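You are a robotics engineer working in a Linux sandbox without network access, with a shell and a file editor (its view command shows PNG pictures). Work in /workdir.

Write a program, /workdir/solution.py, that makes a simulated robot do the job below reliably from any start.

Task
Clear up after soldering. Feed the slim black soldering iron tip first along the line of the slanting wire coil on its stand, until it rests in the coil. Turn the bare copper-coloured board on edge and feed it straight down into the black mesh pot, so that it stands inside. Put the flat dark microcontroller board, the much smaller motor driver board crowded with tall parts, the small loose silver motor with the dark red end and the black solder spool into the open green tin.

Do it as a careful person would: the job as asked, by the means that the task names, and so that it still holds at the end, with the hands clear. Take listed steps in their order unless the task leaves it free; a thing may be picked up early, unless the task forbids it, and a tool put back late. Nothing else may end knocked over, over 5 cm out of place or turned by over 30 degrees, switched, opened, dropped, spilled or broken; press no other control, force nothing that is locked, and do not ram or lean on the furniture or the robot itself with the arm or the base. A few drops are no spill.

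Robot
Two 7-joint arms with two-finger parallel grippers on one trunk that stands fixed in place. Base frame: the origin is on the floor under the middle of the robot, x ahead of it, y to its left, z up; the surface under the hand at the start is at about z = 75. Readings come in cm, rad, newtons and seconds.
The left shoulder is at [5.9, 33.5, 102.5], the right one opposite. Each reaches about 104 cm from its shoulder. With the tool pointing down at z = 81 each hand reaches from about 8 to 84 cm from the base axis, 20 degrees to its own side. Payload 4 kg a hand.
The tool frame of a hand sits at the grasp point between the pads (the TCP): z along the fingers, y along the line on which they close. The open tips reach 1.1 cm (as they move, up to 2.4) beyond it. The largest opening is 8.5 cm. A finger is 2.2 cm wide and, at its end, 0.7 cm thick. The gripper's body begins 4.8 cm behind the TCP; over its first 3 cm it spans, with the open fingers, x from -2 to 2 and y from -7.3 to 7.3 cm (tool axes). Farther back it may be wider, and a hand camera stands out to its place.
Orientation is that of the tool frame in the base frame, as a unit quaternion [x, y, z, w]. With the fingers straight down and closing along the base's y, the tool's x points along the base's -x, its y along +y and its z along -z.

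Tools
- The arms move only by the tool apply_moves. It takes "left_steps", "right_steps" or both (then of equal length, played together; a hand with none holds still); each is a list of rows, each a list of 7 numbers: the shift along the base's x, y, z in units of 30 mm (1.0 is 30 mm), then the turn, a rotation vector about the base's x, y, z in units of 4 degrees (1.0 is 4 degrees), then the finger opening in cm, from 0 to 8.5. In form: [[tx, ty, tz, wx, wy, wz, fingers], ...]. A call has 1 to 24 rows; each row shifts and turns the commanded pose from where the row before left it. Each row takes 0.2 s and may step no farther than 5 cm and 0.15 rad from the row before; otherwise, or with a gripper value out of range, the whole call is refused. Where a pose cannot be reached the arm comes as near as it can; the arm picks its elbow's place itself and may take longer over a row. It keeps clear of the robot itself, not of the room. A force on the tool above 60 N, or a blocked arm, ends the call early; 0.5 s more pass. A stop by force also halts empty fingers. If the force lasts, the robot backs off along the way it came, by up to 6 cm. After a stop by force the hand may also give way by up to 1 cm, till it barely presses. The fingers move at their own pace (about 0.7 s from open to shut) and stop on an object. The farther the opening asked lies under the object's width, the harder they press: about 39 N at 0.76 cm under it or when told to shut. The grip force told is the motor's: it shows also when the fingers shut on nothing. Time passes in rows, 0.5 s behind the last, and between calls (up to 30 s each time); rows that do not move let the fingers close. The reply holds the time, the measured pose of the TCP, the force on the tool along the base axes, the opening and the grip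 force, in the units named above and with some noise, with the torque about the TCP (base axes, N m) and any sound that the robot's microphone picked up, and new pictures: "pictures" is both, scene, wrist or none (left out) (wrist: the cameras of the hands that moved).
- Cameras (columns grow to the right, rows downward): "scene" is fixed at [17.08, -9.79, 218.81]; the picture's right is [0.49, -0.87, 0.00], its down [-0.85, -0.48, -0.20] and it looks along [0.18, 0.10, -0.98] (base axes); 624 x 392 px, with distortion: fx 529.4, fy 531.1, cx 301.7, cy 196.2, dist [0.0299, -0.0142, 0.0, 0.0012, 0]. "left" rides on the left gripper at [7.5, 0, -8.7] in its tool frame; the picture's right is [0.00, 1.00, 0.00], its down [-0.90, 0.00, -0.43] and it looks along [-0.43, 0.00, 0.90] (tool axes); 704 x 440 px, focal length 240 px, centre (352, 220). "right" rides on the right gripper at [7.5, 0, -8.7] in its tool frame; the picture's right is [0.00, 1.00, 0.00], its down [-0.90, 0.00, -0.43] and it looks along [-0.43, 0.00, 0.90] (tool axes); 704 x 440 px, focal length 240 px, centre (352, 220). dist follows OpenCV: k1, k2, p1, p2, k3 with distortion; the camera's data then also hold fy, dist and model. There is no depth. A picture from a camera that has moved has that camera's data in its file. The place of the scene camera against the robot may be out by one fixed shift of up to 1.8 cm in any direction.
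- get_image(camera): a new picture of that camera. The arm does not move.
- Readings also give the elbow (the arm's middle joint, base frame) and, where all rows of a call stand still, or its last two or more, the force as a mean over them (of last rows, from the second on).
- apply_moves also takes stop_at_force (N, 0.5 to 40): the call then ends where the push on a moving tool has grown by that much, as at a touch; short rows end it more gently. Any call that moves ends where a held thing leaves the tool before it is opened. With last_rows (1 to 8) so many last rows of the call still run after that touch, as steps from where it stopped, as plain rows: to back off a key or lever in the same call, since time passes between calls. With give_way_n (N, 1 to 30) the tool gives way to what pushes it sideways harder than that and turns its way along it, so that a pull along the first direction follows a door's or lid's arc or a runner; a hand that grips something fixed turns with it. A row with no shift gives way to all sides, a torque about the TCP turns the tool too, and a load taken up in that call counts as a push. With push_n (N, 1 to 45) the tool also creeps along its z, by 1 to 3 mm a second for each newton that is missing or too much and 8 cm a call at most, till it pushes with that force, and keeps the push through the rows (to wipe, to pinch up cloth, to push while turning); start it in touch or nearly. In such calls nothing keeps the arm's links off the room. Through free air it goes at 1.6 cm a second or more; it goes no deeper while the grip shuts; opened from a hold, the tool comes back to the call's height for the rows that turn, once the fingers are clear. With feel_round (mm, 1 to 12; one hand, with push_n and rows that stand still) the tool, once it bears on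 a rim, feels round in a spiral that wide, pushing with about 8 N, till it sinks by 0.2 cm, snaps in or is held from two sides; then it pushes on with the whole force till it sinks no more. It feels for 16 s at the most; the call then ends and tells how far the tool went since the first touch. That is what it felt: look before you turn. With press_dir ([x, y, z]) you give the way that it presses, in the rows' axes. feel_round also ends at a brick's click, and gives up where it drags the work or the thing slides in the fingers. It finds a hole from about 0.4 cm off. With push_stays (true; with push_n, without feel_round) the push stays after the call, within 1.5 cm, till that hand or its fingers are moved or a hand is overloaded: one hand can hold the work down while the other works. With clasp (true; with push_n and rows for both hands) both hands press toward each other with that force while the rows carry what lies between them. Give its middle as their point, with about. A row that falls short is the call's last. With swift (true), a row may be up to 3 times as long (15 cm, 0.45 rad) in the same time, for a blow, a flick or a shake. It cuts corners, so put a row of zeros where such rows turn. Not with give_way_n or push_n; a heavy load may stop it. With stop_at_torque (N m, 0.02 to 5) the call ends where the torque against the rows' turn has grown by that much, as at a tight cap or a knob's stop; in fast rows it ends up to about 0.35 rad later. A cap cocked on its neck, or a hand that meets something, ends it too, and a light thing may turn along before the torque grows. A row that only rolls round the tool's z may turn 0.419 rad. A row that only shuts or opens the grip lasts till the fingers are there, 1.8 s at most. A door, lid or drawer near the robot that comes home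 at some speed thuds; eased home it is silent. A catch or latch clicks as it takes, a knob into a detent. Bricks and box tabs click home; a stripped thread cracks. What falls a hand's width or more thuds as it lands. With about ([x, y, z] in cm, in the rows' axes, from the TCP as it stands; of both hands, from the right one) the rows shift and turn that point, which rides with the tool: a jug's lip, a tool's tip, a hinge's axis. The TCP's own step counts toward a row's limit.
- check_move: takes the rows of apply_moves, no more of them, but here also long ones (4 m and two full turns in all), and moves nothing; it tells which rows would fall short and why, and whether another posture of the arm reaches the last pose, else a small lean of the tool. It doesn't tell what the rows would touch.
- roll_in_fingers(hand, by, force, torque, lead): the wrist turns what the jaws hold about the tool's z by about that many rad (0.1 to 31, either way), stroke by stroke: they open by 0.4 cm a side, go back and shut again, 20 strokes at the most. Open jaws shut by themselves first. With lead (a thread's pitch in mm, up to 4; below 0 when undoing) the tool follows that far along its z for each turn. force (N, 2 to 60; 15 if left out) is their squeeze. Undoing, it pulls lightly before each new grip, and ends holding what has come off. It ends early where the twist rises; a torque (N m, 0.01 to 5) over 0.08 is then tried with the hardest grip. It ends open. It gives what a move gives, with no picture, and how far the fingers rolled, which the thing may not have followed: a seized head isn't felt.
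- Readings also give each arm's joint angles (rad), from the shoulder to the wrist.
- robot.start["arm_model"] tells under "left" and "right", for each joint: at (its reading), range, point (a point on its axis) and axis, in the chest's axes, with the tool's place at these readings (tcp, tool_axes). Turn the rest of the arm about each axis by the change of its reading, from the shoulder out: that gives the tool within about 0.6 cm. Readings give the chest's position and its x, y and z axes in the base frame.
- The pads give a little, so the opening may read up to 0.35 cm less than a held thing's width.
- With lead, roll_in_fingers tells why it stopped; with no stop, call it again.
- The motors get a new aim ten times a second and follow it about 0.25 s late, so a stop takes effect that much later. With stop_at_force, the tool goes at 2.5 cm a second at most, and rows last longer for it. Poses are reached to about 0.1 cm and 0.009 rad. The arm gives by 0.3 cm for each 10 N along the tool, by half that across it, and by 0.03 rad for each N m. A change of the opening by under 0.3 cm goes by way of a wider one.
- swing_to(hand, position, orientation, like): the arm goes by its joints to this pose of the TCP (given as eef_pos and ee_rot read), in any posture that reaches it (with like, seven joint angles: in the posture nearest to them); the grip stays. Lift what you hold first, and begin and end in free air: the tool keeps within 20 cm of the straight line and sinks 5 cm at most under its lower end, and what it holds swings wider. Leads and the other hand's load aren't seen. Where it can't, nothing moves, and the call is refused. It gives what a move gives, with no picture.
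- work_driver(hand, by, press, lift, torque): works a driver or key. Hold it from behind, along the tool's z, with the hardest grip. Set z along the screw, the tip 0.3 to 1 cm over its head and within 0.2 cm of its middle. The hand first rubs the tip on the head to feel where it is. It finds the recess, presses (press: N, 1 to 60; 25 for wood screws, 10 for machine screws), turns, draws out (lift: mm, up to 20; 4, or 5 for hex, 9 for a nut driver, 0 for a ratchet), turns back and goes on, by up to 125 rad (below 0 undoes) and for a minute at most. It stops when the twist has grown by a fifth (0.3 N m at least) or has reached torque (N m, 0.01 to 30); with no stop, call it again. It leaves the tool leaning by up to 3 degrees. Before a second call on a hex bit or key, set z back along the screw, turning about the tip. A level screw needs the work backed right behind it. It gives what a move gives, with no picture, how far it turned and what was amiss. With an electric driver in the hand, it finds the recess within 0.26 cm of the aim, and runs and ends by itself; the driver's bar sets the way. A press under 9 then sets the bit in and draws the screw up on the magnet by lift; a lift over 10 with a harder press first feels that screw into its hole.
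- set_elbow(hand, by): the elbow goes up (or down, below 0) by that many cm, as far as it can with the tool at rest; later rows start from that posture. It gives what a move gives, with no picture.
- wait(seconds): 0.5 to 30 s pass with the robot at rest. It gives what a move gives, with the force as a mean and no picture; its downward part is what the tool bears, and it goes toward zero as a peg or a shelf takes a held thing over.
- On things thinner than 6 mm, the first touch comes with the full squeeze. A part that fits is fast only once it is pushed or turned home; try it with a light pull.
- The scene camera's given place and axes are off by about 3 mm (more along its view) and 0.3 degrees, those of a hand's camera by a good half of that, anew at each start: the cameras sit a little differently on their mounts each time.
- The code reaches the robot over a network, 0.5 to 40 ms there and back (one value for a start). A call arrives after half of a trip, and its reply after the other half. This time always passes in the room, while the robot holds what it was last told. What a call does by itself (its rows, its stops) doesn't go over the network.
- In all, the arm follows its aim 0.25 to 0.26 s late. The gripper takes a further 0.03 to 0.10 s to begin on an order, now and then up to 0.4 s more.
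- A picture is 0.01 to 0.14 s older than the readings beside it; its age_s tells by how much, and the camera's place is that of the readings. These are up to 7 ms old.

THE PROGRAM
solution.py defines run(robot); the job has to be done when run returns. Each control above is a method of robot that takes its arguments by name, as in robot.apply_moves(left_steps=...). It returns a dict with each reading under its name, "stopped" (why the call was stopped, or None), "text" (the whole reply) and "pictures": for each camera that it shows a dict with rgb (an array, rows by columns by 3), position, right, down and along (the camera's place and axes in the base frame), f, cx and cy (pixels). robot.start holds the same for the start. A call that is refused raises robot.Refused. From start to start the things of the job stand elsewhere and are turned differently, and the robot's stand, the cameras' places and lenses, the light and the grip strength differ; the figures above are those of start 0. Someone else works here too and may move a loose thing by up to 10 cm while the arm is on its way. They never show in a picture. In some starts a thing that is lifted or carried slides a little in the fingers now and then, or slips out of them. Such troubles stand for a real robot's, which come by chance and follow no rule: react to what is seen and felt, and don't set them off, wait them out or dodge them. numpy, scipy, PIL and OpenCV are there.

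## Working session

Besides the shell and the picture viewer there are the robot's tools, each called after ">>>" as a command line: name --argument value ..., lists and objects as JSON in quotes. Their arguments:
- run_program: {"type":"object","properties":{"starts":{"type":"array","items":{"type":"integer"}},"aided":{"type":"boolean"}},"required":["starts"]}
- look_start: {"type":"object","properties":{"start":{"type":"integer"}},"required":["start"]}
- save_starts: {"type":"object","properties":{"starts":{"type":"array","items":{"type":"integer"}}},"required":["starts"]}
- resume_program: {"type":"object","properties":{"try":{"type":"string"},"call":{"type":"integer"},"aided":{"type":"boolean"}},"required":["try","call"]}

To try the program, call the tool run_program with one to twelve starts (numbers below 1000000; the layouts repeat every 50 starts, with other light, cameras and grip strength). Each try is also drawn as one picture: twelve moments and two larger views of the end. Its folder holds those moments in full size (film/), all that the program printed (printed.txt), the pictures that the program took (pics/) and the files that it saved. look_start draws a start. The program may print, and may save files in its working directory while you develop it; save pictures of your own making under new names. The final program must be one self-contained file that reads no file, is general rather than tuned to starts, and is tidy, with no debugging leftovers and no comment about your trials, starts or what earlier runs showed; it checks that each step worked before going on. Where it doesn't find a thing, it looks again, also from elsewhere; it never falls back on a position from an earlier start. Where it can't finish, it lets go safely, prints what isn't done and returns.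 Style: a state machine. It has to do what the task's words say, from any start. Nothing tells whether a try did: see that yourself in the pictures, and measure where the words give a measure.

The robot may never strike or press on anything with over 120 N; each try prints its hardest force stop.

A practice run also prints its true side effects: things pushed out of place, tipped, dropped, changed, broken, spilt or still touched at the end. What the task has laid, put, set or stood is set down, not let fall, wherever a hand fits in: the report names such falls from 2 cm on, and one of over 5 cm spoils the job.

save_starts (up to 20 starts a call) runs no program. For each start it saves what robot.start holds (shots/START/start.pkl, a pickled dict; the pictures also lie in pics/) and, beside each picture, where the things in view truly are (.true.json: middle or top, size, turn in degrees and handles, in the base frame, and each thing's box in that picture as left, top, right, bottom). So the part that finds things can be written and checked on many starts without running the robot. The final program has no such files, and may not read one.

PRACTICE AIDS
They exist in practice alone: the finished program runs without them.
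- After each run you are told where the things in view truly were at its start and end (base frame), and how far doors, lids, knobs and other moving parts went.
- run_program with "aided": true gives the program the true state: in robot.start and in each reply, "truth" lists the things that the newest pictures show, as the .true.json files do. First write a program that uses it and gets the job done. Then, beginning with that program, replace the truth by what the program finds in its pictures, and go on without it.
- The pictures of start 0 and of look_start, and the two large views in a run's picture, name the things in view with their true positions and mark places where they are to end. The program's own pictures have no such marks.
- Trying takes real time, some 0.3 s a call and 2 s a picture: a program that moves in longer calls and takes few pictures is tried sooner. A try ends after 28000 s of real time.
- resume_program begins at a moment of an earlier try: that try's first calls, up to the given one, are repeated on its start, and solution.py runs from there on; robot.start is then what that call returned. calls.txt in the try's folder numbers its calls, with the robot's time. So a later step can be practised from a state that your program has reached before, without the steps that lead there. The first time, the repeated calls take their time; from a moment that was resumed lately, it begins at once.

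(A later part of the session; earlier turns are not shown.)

>>> resume_program --try "runs/015_start2" --call 127 --aided true

```text
start 2: the program ran to its end; ended at 863 s after 323 calls; force stops 0; side effects: soldering iron is still touched; picture: runs/021_start2/film.png
truly, at the start (base frame, cm): cordless soldering iron middle [38.8, -8.8, 75.6], turned -90.0 degrees; iron stand coil top [57.0, -6.0, 76.2], turned -90.0 degrees; copper perfboard middle [52.7, -24.1, 75.1], turned -108.0 degrees; pen pot top [39.1, -47.6, 75.4], turned 168.0 degrees; microcontroller board middle [46.4, -0.7, 75.7], turned -123.0 degrees; battery tin top [46.8, 22.3, 75.4], turned 130.0 degrees; motor driver board middle [56.8, 3.8, 76.4], turned 168.0 degrees; small brushed motor middle [40.3, 49.3, 76.2], turned -19.0 degrees; solder spool middle [53.5, 52.3, 76.7], turned -167.0 degrees; iron stand middle [57.0, -8.0, 78.2], turned -90.0 degrees; battery tin middle [46.8, 22.3, 77.5], turned 130.0 degrees; anticlockwise propeller middle [63.9, 58.5, 98.0], turned -90.0 degrees; front left motor middle [63.9, 58.5, 94.8], turned to 0.0 degrees (shut 0.0, open 360.0); data cable middle [67.6, -16.2, 75.3]; clockwise propeller middle [84.1, 33.4, 98.0], turned -90.0 degrees; pen pot middle [39.1, -47.6, 79.9], turned 168.0 degrees
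truly, at the end (base frame, cm): cordless soldering iron middle [56.2, -10.7, 84.2], turned 15.0 degrees; iron stand coil top [56.8, -4.6, 76.2], turned -93.0 degrees; copper perfboard middle [52.7, -24.1, 75.1], turned -108.0 degrees; pen pot top [39.1, -47.6, 75.4], turned 168.0 degrees; microcontroller board middle [46.4, -0.7, 75.7], turned -123.0 degrees; motor driver board middle [56.8, 3.8, 76.4], turned 168.0 degrees; small brushed motor middle [40.3, 49.3, 76.2], turned -19.0 degrees; solder spool middle [53.5, 52.3, 76.7], turned -167.0 degrees; iron power switch middle [55.3, -12.6, 86.4], slid to 0.0 (shut 0.0, open 0.6); iron stand middle [56.7, -6.6, 78.2], turned -93.0 degrees; data cable middle [67.6, -16.2, 75.3]; usb plug middle [72.3, -11.2, 75.4], turned 17.0 degrees; round data plug middle [74.2, 8.2, 77.1], turned -14.0 degrees; pen pot middle [39.1, -47.6, 79.9], turned 168.0 degrees; battery pack middle [85.0, -24.5, 76.4], turned -26.0 degrees; battery tin middle [46.8, 22.3, 77.5], turned 130.0 degrees
truly, parts that move: front left motor turns from 0 (shut) to 360 (open) degrees: 0 at the start, 0 to 0 on the way, 0 at the end; roll gimbal turns from 0 (shut) to 24 (open) degrees: -0 at the start, -0 to -0 on the way, -0 at the end; iron power switch slides from 0 (shut) to 6 (open) mm: 0 at the start, 0 to 0 on the way, 0 at the end
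still [[1, 0, 0, 0, 0, 0, 0], [-13, -13, -13, -13, -13, -13, -13], [8, 7, 7, 7, 7, 7, 7]]
still8 [[0, 0, 0, 0, 0, 0, 0], [-13, -13, -13, -13, -13, -13, -13], [7, 7, 7, 7, 7, 7, 7]]
wiggle [[1, -3, 8, 6, 10, 6, 2], [-13, -14, -9, -6, -8, -6, -9], [4, -2, -2, -2, -3, -5, -3]]
far [[-12, 2, -5, -8, 0, 1, -3], [-13, -7, -12, -14, -14, -8, -18], [7, -6, 8, -9, -2, -12, 9]]
TRIAL [0.03 0.07] 37 [ 0.3  -0.07  2.73] [ 0.3  -0.07  2.73] [57.0, -8.0] [57.0, -7.7] -90.0 35 1.15  false false false false false false false false false false false false false false false false false false false
TRIAL [ 0.03 -0.12] 3 [ 0.05 -0.07  2.56] [0.12 0.05 1.46] [56.9, -7.8] [56.8, -7.7] -91.0 35 1.15  false
TRIAL [0.08 0.04] 1 [-0.02 -0.12  2.72] [0.11 0.09 1.4 ] [56.7, -7.7] [56.6, -7.5] -92.0 35 1.15 
TRIAL [-0.05  0.05] 37 [ 0.26 -0.17  2.74] [ 0.26 -0.17  2.74] [56.6, -7.5] [56.6, -7.2] -93.0 35 1.15  false false false false false false false false false false false false false false false false false false false
TRIAL [0.03 0.03] 37 [ 0.4  -0.12  2.8 ] [ 0.4  -0.12  2.8 ] [56.6, -7.3] [56.6, -7.1] -93.0 35 1.15  false false false false false false false false false false false false false false false false false false false
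TRIAL [0.   0.05] 37 [ 0.31 -0.08  2.74] [ 0.31 -0.08  2.74] [56.6, -7.1] [56.6, -6.8] -93.0 35 1.17  false false false false false false false false false false false false false false false false false false false
TRIAL [-0.07 -0.01] 37 [ 0.24 -0.1   2.82] [ 0.24 -0.1   2.82] [56.6, -6.8] [56.7, -6.6] -93.0 36 1.08  false false false false false false false false false false false false false
END copper perfboard [52.7, -24.1, 75.1] -108.0 0
END cordless soldering iron [56.2, -10.7, 84.2] 15.0 36
setbacks {} done 0
```

```bash
cd /workdir; ls; ls src tools dev runs; wc -l src/*; cat build.sh; cat src/a_head.py src/b_models.py
```

```text
build.sh
dev
pics
prog.py
runs
shots
solution.py
src
start0
tools
v
dev:
base.py
ex1.py
ex2.py
ex3.py
ex4.py
ex5.py
ex6.py
ex7.py
quiet.py
src_v1
x_coil.py

runs:
003_start0
004_start0
005_start0
006_start0
007_start0
008_start15
009_start15
010_start15
011_start13
012_start15
013_start14
013_start2
013_start21
013_start28
013_start33
013_start9
014_start2
014_start21
014_start33
014_start9
015_start0
015_start2
016_start2
017_start2
018_start2
019_start2
020_start2
021_start2

src:
a_head.py
b2_shapes.py
b_models.py
c_vision.py
d_arm.py
e_world.py
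f_job.py
z_dev.py

tools:
ba.py
c1.py
c2.py
dat.py
e1.py
e2.py
e3.py
ed.py
eye.py
geo.py
lay.py
lay2.py
mont.py
plan.py
res.py
sv.py
t1.py
t2.py
  114 src/a_head.py
  168 src/b2_shapes.py
  154 src/b_models.py
  375 src/c_vision.py
  140 src/d_arm.py
  246 src/e_world.py
  554 src/f_job.py
   82 src/z_dev.py
 1833 total
#!/bin/bash
cd /workdir/src
cat a_head.py b_models.py b2_shapes.py c_vision.py d_arm.py e_world.py f_job.py > ../prog.py
if [ "$1" = final ]; then cp ../prog.py ../solution.py; else cat ../prog.py z_dev.py > ../solution.py; fi
cd .. && python3 -c "import solution"
"""Clears the bench after soldering.

The iron is fed into the coil of its stand, the copper board is stood in the mesh pot, and the
controller, the driver board, the motor and the spool are set into the tin. Everything is found
with the two hand cameras. Lengths are in cm, in the base frame; angles are in degrees unless
a name says otherwise.
"""
import functools
import heapq
import itertools
from dataclasses import dataclass, field, replace

import cv2
import numpy as np
from scipy import ndimage
from scipy.optimize import least_squares, minimize
from scipy.spatial import cKDTree
from scipy.spatial.transform import Rotation

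BENCH = 75.0                                    # height of the bench top
WORK_AREA = (28.0, -68.0, 92.0, 68.0)           # x0, y0, x1, y1 of all that the hands can reach
UP = np.array([0.0, 0.0, 1.0])


# ---------------------------------------------------------------- geometry

def unit(v):
    v = np.asarray(v, float)
    return v / np.linalg.norm(v)


def wrap(angle, period=360.0):
    return (angle + period / 2) % period - period / 2


def turn(axis, angle):
    """Rotation matrix for a turn about an axis."""
    return cv2.Rodrigues(unit(axis) * np.radians(angle))[0]


def heading(angle):
    return np.array([np.cos(np.radians(angle)), np.sin(np.radians(angle)), 0.0])


def bearing(v):
    return float(np.degrees(np.arctan2(v[1], v[0])))


def ramp(x, low, high):
    return np.minimum(np.maximum((x - low) / (high - low), 0), 1)


def cheapest_first(options, surcharge):
    """Yields (cost, option) by rising cost, and works out the dear part of a cost only where it matters.

    The options come as (cost, option), by rising cost; those with no finite cost are left out.
    """
    judged = []
    for count, (cost, option) in enumerate(options):
        while judged and judged[0][0] <= cost:
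            yield heapq.heappop(judged)[::2]
        if np.isfinite(cost):
            heapq.heappush(judged, (cost + surcharge(option), count, option))
    yield from (entry[::2] for entry in sorted(judged) if np.isfinite(entry[0]))


def by_cost(options):
    return sorted((option for option in options if np.isfinite(option[0])), key=lambda option: option[0])


@dataclass(frozen=True)
class Pose:
    p: np.ndarray
    R: np.ndarray = field(default_factory=lambda: np.eye(3))

    def __matmul__(self, other):
        return Pose(self.p + self.R @ other.p, self.R @ other.R)

    def inverse(self):
        return Pose(-self.R.T @ self.p, self.R.T)

    def apply(self, points):
        return np.asarray(points, float) @ self.R.T + self.p

    def local(self, points):
        return (np.asarray(points, float) - self.p) @ self.R

    def shifted(self, by):
        return Pose(self.p + by, self.R)

    def back(self, distance):
        """The pose drawn back along its own z."""
        return self.shifted(-distance * self.R[:, 2])

    def gap(self, other):
        """Distance and angle to another pose."""
        angle = np.arccos(min(1.0, max(-1.0, (np.sum(self.R * other.R) - 1) / 2)))
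        return float(np.linalg.norm(self.p - other.p)), float(np.degrees(angle))

    @property
    def yaw(self):
        return bearing(self.R[:, 0])


def standing(x, y, yaw, z=BENCH):
    """Pose of a thing that rests on a level surface."""
    return Pose(np.array([x, y, z], float), turn(UP, yaw))


def pointing_down(azimuth, pitch=0.0, roll=0.0):
    """Tool axes with the camera side toward `azimuth`; a positive pitch tips the fingers that way."""
    level = np.column_stack([heading(azimuth), heading(azimuth - 90), -UP])
    return level @ turn([0, 1, 0], pitch) @ turn([1, 0, 0], roll)


# ---------------------------------------------------------------- what the things look like

@dataclass(frozen=True)
class Mark:
    """Points, at one height in a thing's own frame, where a cue is expected (or ruled out)."""
    cue: str
    z: float
    points: np.ndarray
    weight: float = 1.0
    normals: np.ndarray = None                  # directions across an edge, in rad
    absent: bool = False


def segment(a, b, spacing=0.12):
    count = max(2, int(np.linalg.norm(np.subtract(b, a)) / spacing))
    return np.linspace(a, b, count)


def edges(z, lines, weight=1.0, absent=False):
    parts = [segment(a, b) for a, b in lines]
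    normals = [np.full(len(p), np.arctan2(*(p[-1] - p[0])[::-1]) + np.pi / 2) for p in parts]
    return Mark('edge', z, np.vstack(parts), weight, np.concatenate(normals), absent)


def outline(x, y, corner=0.0):
    """The sides of a rectangle with these half sizes."""
    a, b = x - corner, y - corner
    return [((-a, y), (a, y)), ((-a, -y), (a, -y)), ((x, -b), (x, b)), ((-x, -b), (-x, b))]


def circle(radius, spacing=0.12):
    angles = np.linspace(0, 2 * np.pi, max(6, int(2 * np.pi * radius / spacing)), endpoint=False)
    return radius * np.column_stack([np.cos(angles), np.sin(angles)])


def rings(z, radii, weight=1.0):
    points = np.vstack([circle(r) for r in radii])
    return Mark('edge', z, points, weight, np.arctan2(points[:, 1], points[:, 0]))


def patch(cue, z, boxes, weight=1.0, absent=False):
    """A cue that fills boxes given as (x0, x1, y0, y1)."""
    points = []
    for x0, x1, y0, y1 in boxes:
        spacing = max(0.12, np.sqrt((x1 - x0) * (y1 - y0) / 600))
        xs, ys = (np.linspace(a, b, max(1, round((b - a) / spacing)) + 1) for a, b in ((x0, x1), (y0, y1)))
        points += itertools.product(xs, ys)
    return Mark(cue, z, np.array(points), weight, absent=absent)


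def stroke(cue, z, lines, weight=1.0, absent=False):
    return Mark(cue, z, np.vstack([segment(a, b) for a, b in lines]), weight, absent=absent)


def border(cue, z, x, y, weight=1.0, absent=False):
    return stroke(cue, z, outline(x, y), weight, absent)


def hoop(cue, z, radii, weight=1.0, absent=False):
    return Mark(cue, z, np.vstack([circle(r) for r in radii]), weight, absent=absent)


@dataclass(frozen=True, eq=False)
class Model:
    """A thing in one of its resting positions; its frame is under its middle, on the surface."""
    name: str
    size: tuple
    marks: tuple
    period: float                               # turn after which it looks the same; 0 if round
    sure: float                                 # score from which a match counts
    round: bool = False

    @property
    def radius(self):
        return max(np.linalg.norm(m.points, axis=1).max() for m in self.marks)


COIL_SLANT = 55.0
COIL_AXIS = np.array([np.cos(np.radians(COIL_SLANT)), 0.0, np.sin(np.radians(COIL_SLANT))])
COIL_SEAT = np.array([-1.89, 0.0, 1.2])         # where the tip comes to rest, in the stand's frame
COIL_LENGTH = 5.7


def coil_slice(z, half):
    x = COIL_SEAT[0] + (z - COIL_SEAT[2]) / np.tan(np.radians(COIL_SLANT))
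    return patch('brass', z, [(x - half, x + half, -half, half)], 0.6)


MODELS = [
    Model('tin', (17.0, 13.0, 5.0), (
        edges(5.0, outline(8.4, 6.4, 0.8)),
        patch('green', 3.5, [(-8, 8, -6, 6)]),
        border('green', 5.0, 8.0, 6.0),
        border('green', 5.0, 9.1, 7.1, absent=True)), 180, 0.5),
    Model('board', (5.0, 6.6, 0.16), (
        edges(0.16, outline(2.5, 3.3)),
        patch('copper', 0.16, [(-2.3, 2.3, -3.1, 3.1)]),
        border('copper', 0.16, 2.3, 3.1),
        border('copper', 0.16, 2.9, 3.7, 2, absent=True)), 180, 0.5),
    Model('pot', (8.0, 8.0, 9.8), (
        rings(9.8, (3.72, 4.0), 3),
        rings(0.3, (3.75, 3.95)),
        hoop('coloured', 9.8, (3.86,), 2, absent=True)), 0, 0.3, round=True),
    Model('stand', (6.0, 3.0, 6.4), (
        edges(0.3, outline(3.0, 1.5)),
        coil_slice(2.05, 0.4), coil_slice(3.5, 0.5), coil_slice(5.0, 0.6),
        border('brass', 3.5, 3.4, 2.2, 2, absent=True)), 360, 0.3),
    Model('iron', (12.5, 1.3, 1.3), (
        edges(0.65, [((-5.8, 0.62), (3.3, 0.62))], 0.7),
        edges(0.65, [((-5.8, -0.62), (3.3, -0.62))], 0.7),
        edges(0.65, [((3.7, y), (6.0, y / 3)) for y in (-0.24, 0.24)]),
        edges(0.65, [((3.5, -0.55), (3.5, 0.55))], 0.4),
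        stroke('white', 0.65, [((3.7, 0), (6.0, 0))], 0.7),
        stroke('dark', 0.65, [((-1.0, y), (3.3, y)) for y in (-0.42, 0.42)], 0.7),
        edges(0.65, [((4.0, y), (6.0, y)) for y in (-0.7, 0.7)], absent=True),
        edges(0.65, [((6.6, y), (7.6, y)) for y in (-0.2, 0.2)], absent=True),
        edges(0.65, [((-7.6, y), (-6.7, y)) for y in (-0.6, -0.2, 0.2, 0.6)], absent=True),
        edges(0.65, [((-6.0, y), (6.0, y)) for y in (-1.4, 1.4)], absent=True),
        stroke('white', 0.65, [((6.6, 0), (7.6, 0))], absent=True),
        stroke('coloured', 0.65, [((-6.0, 0), (6.0, 0))], 2, absent=True)), 360, 0.3),
    Model('controller', (5.6, 6.9, 1.4), (
        edges(0.3, outline(2.8, 3.45)),
        patch('blue', 0.3, [(-2.5, 2.5, -3.3, 2.9)]),
        border('blue', 0.3, 3.3, 3.95, 2, absent=True),
        patch('brass', 1.05, [(-2.7, -2.55, -1.1, 3.1)], 0.4),
        patch('brass', 1.05, [(2.55, 2.7, -1.1, 3.1)], 0.4),
        patch('white', 0.65, [(-1.25, -0.45, -1.55, -1.25), (-0.2, 1.0, -2.15, -1.85),
                             (-1.5, -1.0, -3.3, -2.8)], 0.4)), 360, 0.3),
    Model('driver', (4.4, 2.4, 2.7), (
        patch('busy', 1.5, [(-2.0, 2.0, -1.0, 1.0)], 1.5),
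        stroke('brass', 2.05, [((-1.7, -0.25), (0.2, 0.8))]),
        stroke('brass', 1.5, [((-2.2, 0.65), (-1.0, -0.15)), ((0.5, 0.55), (1.1, 0.1)), ((1.3, -1.0), (1.7, -1.1))], 0.7),
        stroke('white', 2.05, [((-0.3, -0.7), (0.9, -0.35)), ((0.9, -0.3), (2.0, -0.2))]),
        patch('red', 1.05, [(-1.1, -0.4, 0.4, 0.9)], 0.5),
        edges(2.05, [((-1.7, -0.25), (0.0, 0.7)), ((-0.3, -0.7), (2.0, -0.1))], 0.5),
        border('busy', 1.5, 2.9, 1.9, 2, absent=True),
        stroke('white', 2.05, [((-1.7, -0.25), (0.0, 0.7))], absent=True),
        stroke('brass', 2.05, [((0.0, -0.6), (2.0, -0.2))], absent=True)), 360, 0.3),
    Model('motor', (2.4, 2.8, 2.4), (
        edges(1.5, [((-1.22, -1.3), (-1.22, 1.3)), ((1.22, -1.3), (1.22, 1.3))]),
        patch('white', 2.05, [(-1.1, 1.1, -0.9, 1.25)]),
        patch('red', 2.05, [(-1.1, 1.1, -1.45, -1.1)], 0.7),
        patch('white', 1.5, [(-0.1, 0.1, 1.6, 2.2)], 0.3),
        patch('white', 1.5, [(-1.9, -1.6, -1.5, 1.5), (1.6, 1.9, -1.5, 1.5), (-1.2, 1.2, -2.0, -1.5)],
              2, absent=True)), 360, 0.3),
    Model('spool', (4.4, 4.4, 3.4), (
        rings(2.05, (2.17,)),
        rings(2.05, (1.62,)),
        hoop('brass', 2.05, (0.12, 0.3), 0.7),
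        hoop('dark', 2.05, (1.2, 1.9), 1.5),
        hoop('brass', 2.05, (1.2, 1.9), 2, absent=True)), 0, 0.3, round=True),
]
```

```bash
cd /workdir; cat src/b2_shapes.py src/c_vision.py
```

```text
# ---------------------------------------------------------------- shapes and grasps

CAMERA = Pose(np.array([7.5, 0.0, -8.7]), turn([0, 1, 0], -25.5) @ turn(UP, 90))     # in its tool frame
TIN_FLOOR = POT_FLOOR = BENCH + 0.4
IRON_TIP = np.array([6.2, 0.0, 0.6])            # in the iron's frame


def tip_reach(opening):
    """How far the finger tips stand out beyond the TCP."""
    return np.sqrt(5.75 ** 2 - (opening / 2 - 0.55) ** 2) - 3.3


@functools.lru_cache(maxsize=256)
def gripper_boxes(opening):
    """Boxes (x0, y0, z0, x1, y1, z1) round the hand, in the tool frame and mirrored in y."""
    pad, tip = opening / 2, tip_reach(opening)
    levels = np.linspace(tip - 4.8, -6.5, 4)
    widths = np.linspace(pad + 3.1, 6.3 + 0.12 * opening, 4)
    return np.array([
        (-1.1, pad, tip - 0.7, 1.1, pad + 0.7, tip),
        (-1.1, pad, tip - 3.0, 1.1, pad + 1.3, tip - 0.7),
        (-1.1, pad, tip - 3.7, 1.1, pad + 1.9, tip - 3.0),
        (-1.8, pad, tip - 4.2, 1.8, pad + 2.3, tip - 3.7),
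        (-1.9, pad, tip - 4.8, 1.9, pad + 2.7, tip - 4.2),
        *((-2.0, pad * (1 - k / 3), levels[k], 2.0, widths[k], levels[k - 1]) for k in range(1, 4)),
        (-2.0, 0.0, -9.0, 2.0, widths[-1], -6.5),
        (-3.8, 0.0, -14.0, 3.8, 3.8, -7.8),
        (3.8, 0.0, -11.4, 9.8, 1.9, -8.2),
        (-5.6, 0.0, -11.6, -3.8, 1.8, -8.2),
        (3.5, 0.0, -16.5, 8.0, 4.5, -14.0),
        (-4.7, 0.0, -37.0, 4.7, 4.7, -14.0)])


def corners(box):
    return np.array(list(itertools.product(*np.reshape(box, (2, 3)).T)))


def bounds(model):
    x, y, z = model.size
    return np.array([-x / 2, -y / 2, 0, x / 2, y / 2, z])


def box_distance(points, boxes):
    """Distance of each point from the nearest of the boxes."""
    squares = 0
    for axis, values in enumerate(np.ascontiguousarray(points.T)):
        squares = squares + np.maximum(np.maximum(boxes[:, [axis]] - values, values - boxes[:, [axis + 3]]), 0) ** 2
    return np.sqrt(squares.min(axis=0))


def finger_points(opening):
    """Points on the edges of the fingers and the front of the gripper, in the tool frame."""
    points = [segment(a, b, 0.4) for box in gripper_boxes(opening)[:9]
              for a, b in itertools.combinations(corners(box), 2) if np.sum(a != b) == 1]
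    return np.vstack([np.vstack(points) * (1, side, 1) for side in (1, -1)])


def surface(model):
    """Points on a thing's walls and top, in its own frame."""
    x, y, z = np.array(model.size) * (0.5, 0.5, 1)
    if model.name == 'stand':
        across = np.array([np.cross([0, 1, 0], COIL_AXIS), [0, 1, 0]])
        coil = [COIL_SEAT + s * COIL_AXIS + circle(0.85, 0.6) @ across for s in np.linspace(-0.5, COIL_LENGTH, 10)]
        plate = np.vstack([segment((*a, 0.3), (*b, 0.3), 0.5) for a, b in outline(x, y)])
        return np.vstack([plate, *coil])
    loops = []
    scales = {'tin': (1, 0.965), 'pot': (1,)}.get(model.name, (1, 0.6, 0.2))
    for scale in scales:
        loop = circle(x, 0.5) if model.round else np.vstack([segment(a, b, 0.45) for a, b in outline(x, y)])
        heights = np.arange(z, 0, -0.9) if scale > 0.9 else [z]
        loops += [np.column_stack([loop * scale, np.full(len(loop), h)]) for h in heights]
    return np.vstack(loops)


@dataclass(frozen=True)
class Grasp:
    tool: Pose                                  # in the thing's frame
    width: float
    opening: float
    cost: float


def grasps(azimuths, width, point, lowest, pitches, rolls=(0,), spare=(1.8, 0.9), cost=0.0):
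    """Grasps round a point of a thing that leave the fingers `lowest` above the surface."""
    for azimuth, pitch, roll, extra in itertools.product(azimuths, pitches, rolls, spare):
        R = pointing_down(azimuth, pitch, roll)
        depth = (point[2] - lowest - 1.1 * abs(R[2, 0]) - (width / 2 + extra / 2 + 0.3) * abs(R[2, 1])) / -R[2, 2]
        tool = Pose(np.array(point) + R[:, 2] * (depth - tip_reach(width)), R)
        lean = abs(pitch - pitches[0]) + 1.5 * abs(roll)
        yield Grasp(tool, width, min(width + extra, 8.5), cost + lean / 25 + 0.6 * (spare[0] - extra))


def edge_grasps(azimuths, width, cost=0.0):
    """Grasps of the thin board: the hand leans, so that a corner of each pad bites its edge."""
    for azimuth, pitch in itertools.product(azimuths, (-20, 20)):
        R = pointing_down(azimuth, pitch)
        corner = np.array([-1.1 * np.sign(pitch), 0, tip_reach(width + 0.7)])
        yield Grasp(Pose(-R @ corner, R), width, width + 0.7, cost)


LEANS = (0, 12, -12, 24, -24, 34, -34)
GRASPS = {
    'iron': [*grasps((0,), 1.2, (-1.0, 0, 0.6), 0.08, (10, 0, 18), spare=(1.6, 0.8))],
    'board': [*edge_grasps((90, 270), 5.0), *edge_grasps((0, 180), 6.6, cost=1.5)],
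    'controller': [*grasps((90, 270), 5.6, (0, 0.3, 0.7), 0.12, LEANS),
                   *grasps((0, 180), 6.9, (0, 0, 0.7), 0.12, LEANS, spare=(1.4, 0.9), cost=2.0)],
    'driver': [*grasps((0, 180), 2.4, (0, 0, 1.3), 0.25, LEANS, (0, 10, -10)),
               *grasps((90, 270), 4.4, (0, 0, 1.3), 0.25, LEANS, cost=2.0)],
    'motor': [*grasps((90, 270), 2.4, (0, 0, 1.2), 0.2, LEANS, (0, 10, -10, 20, -20))],
    'spool': [*grasps(range(0, 360, 15), 4.4, (0, 0, 1.2), 0.5, LEANS)]}


@dataclass(frozen=True)
class Load:
    """A thing in a hand."""
    model: Model
    pose: Pose                                  # in the tool frame
    width: float


class Obstacles:
    """Points that the hand has to keep away from, each with a margin of its own."""

    def __init__(self, things, clutter):
        points = [match.pose.apply(SURFACES[match.model]) for match in things]
        self.points = np.vstack([*points, clutter])
        self.margins = np.zeros(len(self.points))
        self.margins[len(self.points) - len(clutter):] = np.where(clutter[:, 2] > BENCH + 12, 2.5, 0.0)

    def room(self, tool, opening, load=None):
        """Free room round the hand and what it holds, up to 3 cm."""
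        q = tool.local(self.points)
        near = (abs(q[:, 0] - 1) < 14) & (abs(q[:, 1]) < 11) & (abs(q[:, 2] + 15) < 27)
        q, margins = q[near], self.margins[near]
        distance = box_distance(np.column_stack([q[:, 0], abs(q[:, 1]), q[:, 2]]), gripper_boxes(round(opening, 1)))
        if load:
            distance = np.minimum(distance, solid_distance(load.model, load.pose.local(q)))
        return float(np.min(distance - margins, initial=3.0))

    def gaps(self, frame, grid, levels):
        """For each level and each cell of a grid in this frame, the distance to all that comes up so far."""
        q = frame.local(self.points)
        cells = np.round((q[:, 1::-1] - grid.origin[::-1]) * grid.per_cm).astype(int)
        inside = np.all((cells >= 0) & (cells < grid.shape), axis=1) & (q[:, 2] < levels[-1] + 4)
        tops = np.full(grid.shape, -9.0, np.float32)
        np.maximum.at(tops, tuple(cells[inside].T), q[inside, 2])
        tops = cv2.morphologyEx(tops, cv2.MORPH_CLOSE, np.ones((int(1.5 * grid.per_cm) | 1,) * 2, np.uint8))
        return np.array([cv2.distanceTransform(np.uint8(tops < z), cv2.DIST_L2, 5) for z in levels]) / grid.per_cm


def solid_distance(model, points):
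    """Distance from a thing of points given in its frame."""
    if model.round:
        points = np.column_stack([np.hypot(*points[:, :2].T), np.zeros(len(points)), points[:, 2]])
    return box_distance(points, bounds(model)[None])


def lowest_point(tool, opening, load=None):
    boxes = gripper_boxes(round(opening, 1))
    up = tool.R[2] * (1, -np.sign(tool.R[2, 1]), 1)
    low = tool.p[2] + np.minimum(boxes[:, :3] * up, boxes[:, 3:] * up).sum(axis=1).min()
    return min(low, (tool @ load.pose).apply(corners(bounds(load.model)))[:, 2].min()) if load else low


SURFACES = {model: surface(model) for model in MODELS}


# ---------------------------------------------------------------- pictures

LAST_ROW = 336                                  # below this row a picture shows little but the gripper


class View:
    """A hand camera's picture, in log colours relative to the bench, with the camera's pose."""

    def __init__(self, picture, mount, bench_colour, opening, load=None):
        u, _, v = np.linalg.svd(np.column_stack([picture[k] for k in ('right', 'down', 'along')]))
        self.nominal = Pose(np.array(picture['position'], float), u @ v)
        self.tool = self.nominal @ CAMERA.inverse()
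        self.K = np.array([[picture['f'], 0, picture['cx'] - 0.5], [0, picture['f'], picture['cy'] - 0.5], [0, 0, 1]])
        self.rgb = picture['rgb']
        self.correct(mount, bench_colour)
        self.past_fingers = np.zeros(self.rgb.shape[:2], np.float32)
        self.past_fingers[2:LAST_ROW, 2:-2] = 1
        for box, side in itertools.product(gripper_boxes(opening)[:6], (1, -1)):
            self.hide(self.past_fingers, self.tool.apply(corners(box) * (1, side, 1)), 5)
        self.free = self.past_fingers.copy()    # pixels that neither the hand nor its load hides
        if load:
            self.hide(self.free, (self.tool @ load.pose).apply(corners(bounds(load.model))), 10)

    def correct(self, mount, bench_colour):
        self.pose = self.nominal @ mount
        self.image = np.log((self.rgb / bench_colour + 0.15) / 1.15).astype(np.float32)

    def hide(self, mask, points, margin):
        hull = cv2.convexHull(np.clip(self.project(points), -3000, 3000).astype(np.int32))
        cv2.fillConvexPoly(mask, hull, 0)
        cv2.polylines(mask, [hull], True, 0, 2 * margin)

    def project(self, points):
        q = self.pose.local(points) @ self.K.T
        return q[..., :2] / np.maximum(q[..., 2:], 1e-3)

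    def rays(self, pixels, pose=None):
        return np.column_stack([pixels, np.ones(len(pixels))]) @ np.linalg.inv(self.K).T @ (pose or self.pose).R.T

    def hit(self, pixels, z, pose=None):
        """Where the rays through these pixels meet a level plane."""
        pose = pose or self.pose
        rays = self.rays(pixels, pose)
        return pose.p + rays * ((z - pose.p[2]) / rays[:, 2:])

    def homography(self, z):
        """Maps (x, y, 1) on a level plane to pixels."""
        return self.K @ self.pose.R.T @ np.column_stack([[1, 0, 0], [0, 1, 0], z * UP - self.pose.p])

    def footprint(self, z):
        """Bounds of what the camera sees steeply enough of a level plane."""
        rays = self.rays(np.mgrid[0:705:16, 0:LAST_ROW + 1:12].reshape(2, -1).T)
        rays = rays[rays[:, 2] < -0.55 * np.linalg.norm(rays, axis=1)]
        spots = self.pose.p[:2] + rays[:, :2] * (z - self.pose.p[2]) / rays[:, 2:]
        return (*(spots.min(axis=0) - 2), *(spots.max(axis=0) + 2)) if len(spots) else (0, 0, 0, 0)

    def flatten(self, z, grid):
        """The picture laid on a level plane, and how far each cell of it is to be trusted."""
        to_pixels = self.homography(z) @ grid.matrix
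        flags = cv2.WARP_INVERSE_MAP | cv2.INTER_LINEAR
        image = cv2.warpPerspective(self.image, to_pixels, grid.shape[::-1], flags=flags, borderMode=cv2.BORDER_REPLICATE)
        free = cv2.warpPerspective(self.free, to_pixels, grid.shape[::-1], flags=flags)
        dx, dy, dz = grid.xs[None, :] - self.pose.p[0], grid.ys[:, None] - self.pose.p[1], z - self.pose.p[2]
        ahead = dx * self.pose.R[0, 2] + dy * self.pose.R[1, 2] + dz * self.pose.R[2, 2] > 0
        steep = -dz / np.sqrt(dx ** 2 + dy ** 2 + dz ** 2)
        return image, (free * ahead * ramp(steep, 0.62, 0.95)).astype(np.float32)


class Grid:
    """Cells on a level plane; columns run along x, rows along y."""

    def __init__(self, x0, y0, x1, y1, per_cm):
        self.origin, self.per_cm = np.array([x0, y0], float), per_cm
        self.xs = x0 + np.arange(round((x1 - x0) * per_cm)) / per_cm
        self.ys = y0 + np.arange(round((y1 - y0) * per_cm)) / per_cm
        self.shape = len(self.ys), len(self.xs)
        self.matrix = np.array([[1 / per_cm, 0, x0], [0, 1 / per_cm, y0], [0, 0, 1]])

    def crop(self, bounds):
        """The part of the grid within these bounds, and its cells."""
        (i0, i1), (j0, j1) = np.searchsorted(self.xs, bounds[::2]), np.searchsorted(self.ys, bounds[1::2])
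        corners = self.origin + np.array([[i0, j0], [i1, j1]]) / self.per_cm
        return Grid(*corners.ravel(), self.per_cm), np.s_[j0:j1, i0:i1]

    def sample(self, image, points):
        cells = ((np.asarray(points)[:, :2] - self.origin) * self.per_cm).T[::-1]
        return ndimage.map_coordinates(image, cells, order=1, mode='nearest')


def bench_colour(views):
    """The usual colour of the bench in pictures that look down on it."""
    pixels = np.mgrid[8:700:8, 8:230:8].reshape(2, -1).T
    samples = []
    for view in views:
        x, y = view.hit(pixels, BENCH).T[:2]
        u, v = pixels[(x > 48) & (x < 72) & (abs(y) < 45)].T
        samples.append(view.rgb[v, u])
    return np.maximum(np.median(np.vstack(samples), axis=0), 5)


CUES = ('edge', 'edge45', 'busy', 'green', 'copper', 'blue', 'red', 'brass', 'white', 'dark', 'coloured')


def cue_maps(image, trust, per_cm):
    """How much each cell of a flattened picture looks like each of the things' materials."""
    def top_hat(x, width):
        side = int(width * per_cm) | 1
        return cv2.morphologyEx(x, cv2.MORPH_TOPHAT, np.ones((side, side), np.uint8))

    light = cv2.transform(image, np.full((1, 3), 1 / 3))
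    soft = cv2.GaussianBlur(image, (0, 0), 0.06 * per_cm)
    a, b = soft[..., 0] - soft[..., 1], soft[..., 2] - soft[..., 1]
    smooth = cv2.GaussianBlur(light, (0, 0), 0.05 * per_cm + 0.2)
    gx, gy = (cv2.Scharr(smooth, cv2.CV_32F, *d) for d in ((1, 0), (0, 1)))
    energy = gx * gx + gy * gy
    quiet = max(np.median(energy[trust > 0][::3]), 1e-6)
    edge = energy + 8 * quiet
    chroma = cv2.magnitude(a, b)
    return {
        'edge': (gx * gx - gy * gy) / edge,
        'edge45': 2 * gx * gy / edge,
        'busy': ramp(np.sqrt(energy) * per_cm / 32, 0.4, 1.6),
        'green': ramp(-a, 0.06, 0.14) * ramp(-b, 0.12, 0.25),
        'copper': ramp(a, 0.08, 0.18) * ramp(-b, 0.2, 0.32) * ramp(light, 0.45, 0.8),
        'blue': ramp(b - a, 0.06, 0.18) * ramp(b, -0.1, -0.02),
        'red': ramp(a, 0.08, 0.3) * ramp(a + b, 0.0, 0.15),
        'brass': ramp(top_hat(a - b, 2.4), 0.12, 0.45) * ramp(a - b, 0.1, 0.35),
        'white': ramp(top_hat(light, 3.4), 0.3, 0.8) * ramp(light, 0.2, 0.6) * ramp(chroma, 0.3, 0.18),
        'dark': ramp(light, 0.75, 0.3),
        'coloured': ramp(chroma, 0.15, 0.3)}


@dataclass(frozen=True)
class Match:
    model: Model
    pose: Pose
    score: float
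    seen: float = 1.0                           # the share of the thing that was in view

    @property
    def sure(self):
        return self.score >= self.model.sure


def combine(marks, values):
    """Weighted geometric mean over the expected marks, lowered by those that should be absent."""
    norm = sum(m.weight for m in marks if not m.absent)
    logs = [m.weight * np.log(np.clip(1 - v if m.absent else v + 0.02, 0.02, 1)) for m, v in zip(marks, values)]
    return np.exp(sum(logs) / norm)


def climb(score, start, step):
    """The nearest peak of a function of a few variables."""
    simplex = np.vstack([start, start + step * np.eye(len(start))])
    best = minimize(lambda v: -score(v), start, method='Nelder-Mead',
                    options=dict(initial_simplex=simplex, xatol=0.004, fatol=1e-4))
    return best.x, -best.fun


class Evidence:
    """Cues from several views, fused on level planes, and the search for things in them."""

    def __init__(self, views, area, per_cm):
        self.views, self.grid, self.planes = views, Grid(*area, per_cm), {}

    def plane(self, z):
        z = round(z, 2)
        if z not in self.planes:
            total = np.full(self.grid.shape, 0.03, np.float32)
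            sums = {cue: np.zeros_like(total) for cue in CUES}
            for view in self.views:
                part, cells = self.grid.crop(view.footprint(z))
                if min(part.shape) < 8:
                    continue
                image, trust = view.flatten(z, part)
                if not trust.any():
                    continue
                total[cells] += trust
                for cue, value in cue_maps(image, trust, self.grid.per_cm).items():
                    sums[cue][cells] += value * trust
            self.planes[z] = {cue: value / total for cue, value in sums.items()} | {'seen': 1 - 0.03 / total}
        return self.planes[z]

    @staticmethod
    def terms(mark, yaw):
        """A mark turned by yaw: its points and, for each cue map, the points' weights."""
        c, s = heading(yaw)[:2]
        points = mark.points @ [[c, s], [-s, c]]
        share = np.full(len(points), 1 / len(points))
        if mark.normals is None:
            return points, {mark.cue: share}
        double = 2 * (mark.normals + np.radians(yaw))
        return points, {'edge': share * np.cos(double), 'edge45': share * np.sin(double)}

    def values(self, model, x, y, yaw, floor):
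        """For each mark: its cue's mean where it is in view, and how much of it is."""
        values, shares = [], []
        for mark in model.marks:
            points, weights = self.terms(mark, yaw)
            plane, points = self.plane(floor + mark.z), points + (x, y)
            shares.append(self.grid.sample(plane['seen'], points).mean())
            values.append(sum(self.grid.sample(plane[c], points) @ w for c, w in weights.items()) / max(shares[-1], 0.2))
        return values, shares

    def polish(self, model, x, y, yaw, floor):
        lever = np.radians(model.radius)
        start = np.array([x, y, yaw * lever])

        def score(v):
            values = self.values(model, v[0], v[1], v[2] / lever, floor)[0]
            return combine(model.marks, values) * (1 - 0.01 * np.sum((v - start) ** 2))

        (x, y, turned), top = climb(score, start, 0.15)
        seen = np.mean(self.values(model, x, y, turned / lever, floor)[1])
        return Match(model, standing(x, y, turned / lever, floor), float(top), float(seen))

    def search(self, model, floor=BENCH, count=1, allowed=None):
        """The best matches of a model, the best first."""
        skip = max(1, round(self.grid.per_cm / 4))
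        per_cm = self.grid.per_cm / skip
        xs, ys = np.meshgrid(self.grid.xs[::skip], self.grid.ys[::skip])
        pad = int(model.radius * per_cm) + 2
        coarse = {(cue, mark.z): np.pad(cv2.GaussianBlur(image, (0, 0), 0.4 * skip)[::skip, ::skip], pad)
                  for mark in model.marks for cue, image in self.plane(floor + mark.z).items() if cue.startswith(mark.cue)}
        steps = max(1, int(np.radians(model.period) * model.radius / 0.6))
        best = best_yaw = 0
        for yaw in np.arange(steps) * model.period / steps:
            values = []
            for mark in model.marks:
                points, weights = self.terms(mark, yaw)
                chosen = np.unique(np.linspace(0, len(points) - 1, 31 if steps > 1 else 97).astype(int))
                cells = np.round(points[chosen] * per_cm).astype(int) + pad
                value = np.zeros(xs.shape, np.float32)
                for cue, weight in weights.items():
                    for (i, j), w in zip(cells, weight[chosen] * len(points) / len(chosen)):
                        cv2.scaleAdd(coarse[cue, mark.z][j:j + xs.shape[0], i:i + xs.shape[1]], w, value, value)
                values.append(value)
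            score = combine(model.marks, values)
            best_yaw, best = np.where(score > best, yaw, best_yaw), np.maximum(score, best)
        if allowed is not None:
            best = best * allowed(xs, ys)
        matches = []
        for _ in range(count + 1):
            peak = np.unravel_index(best.argmax(), best.shape)
            if best[peak] > 0:
                matches.append(self.polish(model, xs[peak], ys[peak], best_yaw[peak], floor))
            best = best * (np.hypot(xs - xs[peak], ys - ys[peak]) > max(2.5, 0.7 * model.radius))
        return sorted(matches, key=lambda m: -m.score * min(1, m.seen / 0.8))[:count]


class Sight:
    """Cues in one picture, for a thing that doesn't lie level."""

    def __init__(self, view, point):
        self.view = view
        per_cm = view.K[0, 0] / view.pose.local(point)[2]
        self.cues = cue_maps(view.image, view.past_fingers, per_cm) | {'seen': view.past_fingers}

    def values(self, marks, pose):
        values = []
        for mark in marks:
            points = np.column_stack([mark.points, np.full(len(mark.points), mark.z)])
            pixels = self.view.project(pose.apply(points))

            def at(cue):
                return ndimage.map_coordinates(self.cues[cue], pixels.T[::-1], order=1)

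            value = at(mark.cue)
            if mark.normals is not None:
                along = np.column_stack([-np.sin(mark.normals), np.cos(mark.normals), 0 * mark.normals])
                du, dv = (self.view.project(pose.apply(points + 0.05 * along)) - pixels).T
                double = 2 * np.arctan2(du, -dv)
                value = value * np.cos(double) + at('edge45') * np.sin(double)
            seen = at('seen')
            values.append(value @ seen / max(seen.sum(), 0.2 * len(seen)))
        return values

    def score(self, marks, pose):
        return float(combine(marks, self.values(marks, pose)))

    def in_grip(self, tool, load, marks):
        """Where a held thing sits now; it can only slide on the pads and turn between them."""
        pivot = np.array([0, 0, tip_reach(load.width) - 0.5])

        def slid(v):
            R = turn([0, 1, 0], np.degrees(v[2] / 4))
            return Pose(pivot - R @ pivot + (v[0], 0, v[1]), R) @ load.pose

        def score(v):
            return self.score(marks, tool @ slid(v))

        tries = sorted(itertools.product(np.linspace(-1.2, 1.2, 9), repeat=3), key=lambda v: -score(v))
        best, top = max((climb(score, np.array(v), 0.12) for v in [(0, 0, 0), *tries[:4]]), key=lambda r: r[1])
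        return replace(load, pose=slid(best)), top


def stereo_points(views, top=104.0):
    """Points on whatever rises from the bench, where neighbouring views agree on its height."""
    shrink = np.array([[0.5, 0, -0.25], [0, 0.5, -0.25], [0, 0, 1]])
    small = [cv2.resize(v.image.mean(axis=2)[:236], None, fx=0.5, fy=0.5, interpolation=cv2.INTER_AREA) for v in views]
    size = small[0].shape[::-1]

    def local(x):
        return cv2.blur(x, (5, 5))

    points = []
    for view, image in zip(views, small):
        near = np.argsort([np.linalg.norm(v.pose.p - view.pose.p) for v in views])[1:6]
        eye = view.pose.p[2]
        heights = eye - 1 / np.linspace(1 / (eye - BENCH + 3), 1 / (eye - top), 150)
        mean = local(image)
        spread = np.sqrt(np.maximum(local(image * image) - mean * mean, 0))
        volume = []
        for z in heights:
            likeness = []
            for k in near:
                to_other = shrink @ views[k].homography(z) @ np.linalg.inv(shrink @ view.homography(z))
                other = cv2.warpPerspective(small[k], to_other, size, flags=cv2.WARP_INVERSE_MAP | cv2.INTER_LINEAR, borderValue=9)
                other_mean = local(other)
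                power = spread * spread + local(other * other) - other_mean * other_mean
                match = 2 * (local(image * other) - mean * other_mean) / (power + 0.002)
                likeness.append(match - np.minimum(abs(mean - other_mean) * 1.5, 2))
            first = second = np.full(image.shape, -1, np.float32)
            for x in likeness:
                first, second = np.maximum(first, x), np.maximum(second, np.minimum(first, x))
            volume.append((first + second) / 2)
        volume = np.array(volume)
        level = volume.argmax(axis=0)
        rival = np.where(abs(np.arange(len(heights))[:, None, None] - level) > 4, volume, -1).max(axis=0)
        best = volume.max(axis=0)
        rows, cols = np.nonzero((spread > 0.05) & (best > 0.7) & (best - rival > 0.12) & (heights[level] > BENCH + 1.7))
        points.append(view.hit(np.column_stack([cols, rows]) * 2 + 0.5, heights[level[rows, cols]][:, None]))
    trees = [cKDTree(p) for p in points]
    cloud = np.vstack(points)
    witnesses = sum(np.isfinite(tree.query(cloud, distance_upper_bound=0.7)[0]) for tree in trees)
    return np.unique(np.round(cloud[witnesses >= 2] / 0.7), axis=0) * 0.7


def calibrate(views, centre):
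    """How a camera sits on its mount, from the bench's grain seen by it from several sides."""
    per_cm, half, slack = 14, 20, 11
    grid = Grid(centre[0] - 22, centre[1] - 22, centre[0] + 22, centre[1] + 22, per_cm)
    flats = []
    for view in views:
        image, trust = view.flatten(BENCH, grid)
        light = image.mean(axis=2)
        inside = cv2.erode((trust > 0.3).astype(np.uint8), np.ones((2 * (half + slack) + 1,) * 2, np.uint8), borderValue=0)
        flats.append((cv2.GaussianBlur(light, (0, 0), 1.4) - cv2.GaussianBlur(light, (0, 0), 7), inside))
    pairs = []
    for i, j in itertools.combinations(range(len(views)), 2):
        found = []
        for row, col in np.argwhere((flats[i][1] & flats[j][1])[::half, ::half]) * half:
            wide = half + slack
            piece = flats[i][0][row - half:row + half + 1, col - half:col + half + 1]
            fit = cv2.matchTemplate(flats[j][0][row - wide:row + wide + 1, col - wide:col + wide + 1], piece, cv2.TM_CCOEFF_NORMED)
            _, top, _, (u, v) = cv2.minMaxLoc(fit)
            if piece.std() < 0.06 and top > 0.7 and 0 < min(u, v) and max(u, v) < 2 * slack:
                du, dv = ((a - b) / (2 * (a + b - 2 * top)) for a, b in (fit[v, [u - 1, u + 1]], fit[[v - 1, v + 1], u]))
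                here = np.array([grid.xs[col], grid.ys[row], BENCH])
                there = here + np.array([u + du - slack, v + dv - slack, 0]) / per_cm
                found.append((views[i].project(here), views[j].project(there)))
        if found:
            pairs.append((views[i], views[j], np.array(found)))

    def mount(d):
        return Pose(d[:3], Rotation.from_rotvec(d[3:]).as_matrix())

    def misfit(d):
        gaps = [a.hit(px[:, 0], BENCH, a.nominal @ mount(d)) - b.hit(px[:, 1], BENCH, b.nominal @ mount(d)) for a, b, px in pairs]
        return np.concatenate([g[:, :2].ravel() for g in gaps] + [d[:3] * 0.2, d[3:] * 10])

    fit = least_squares(misfit, np.zeros(6), loss='soft_l1', f_scale=0.03)
    return mount(fit.x), sum(len(px) for _, _, px in pairs)
```

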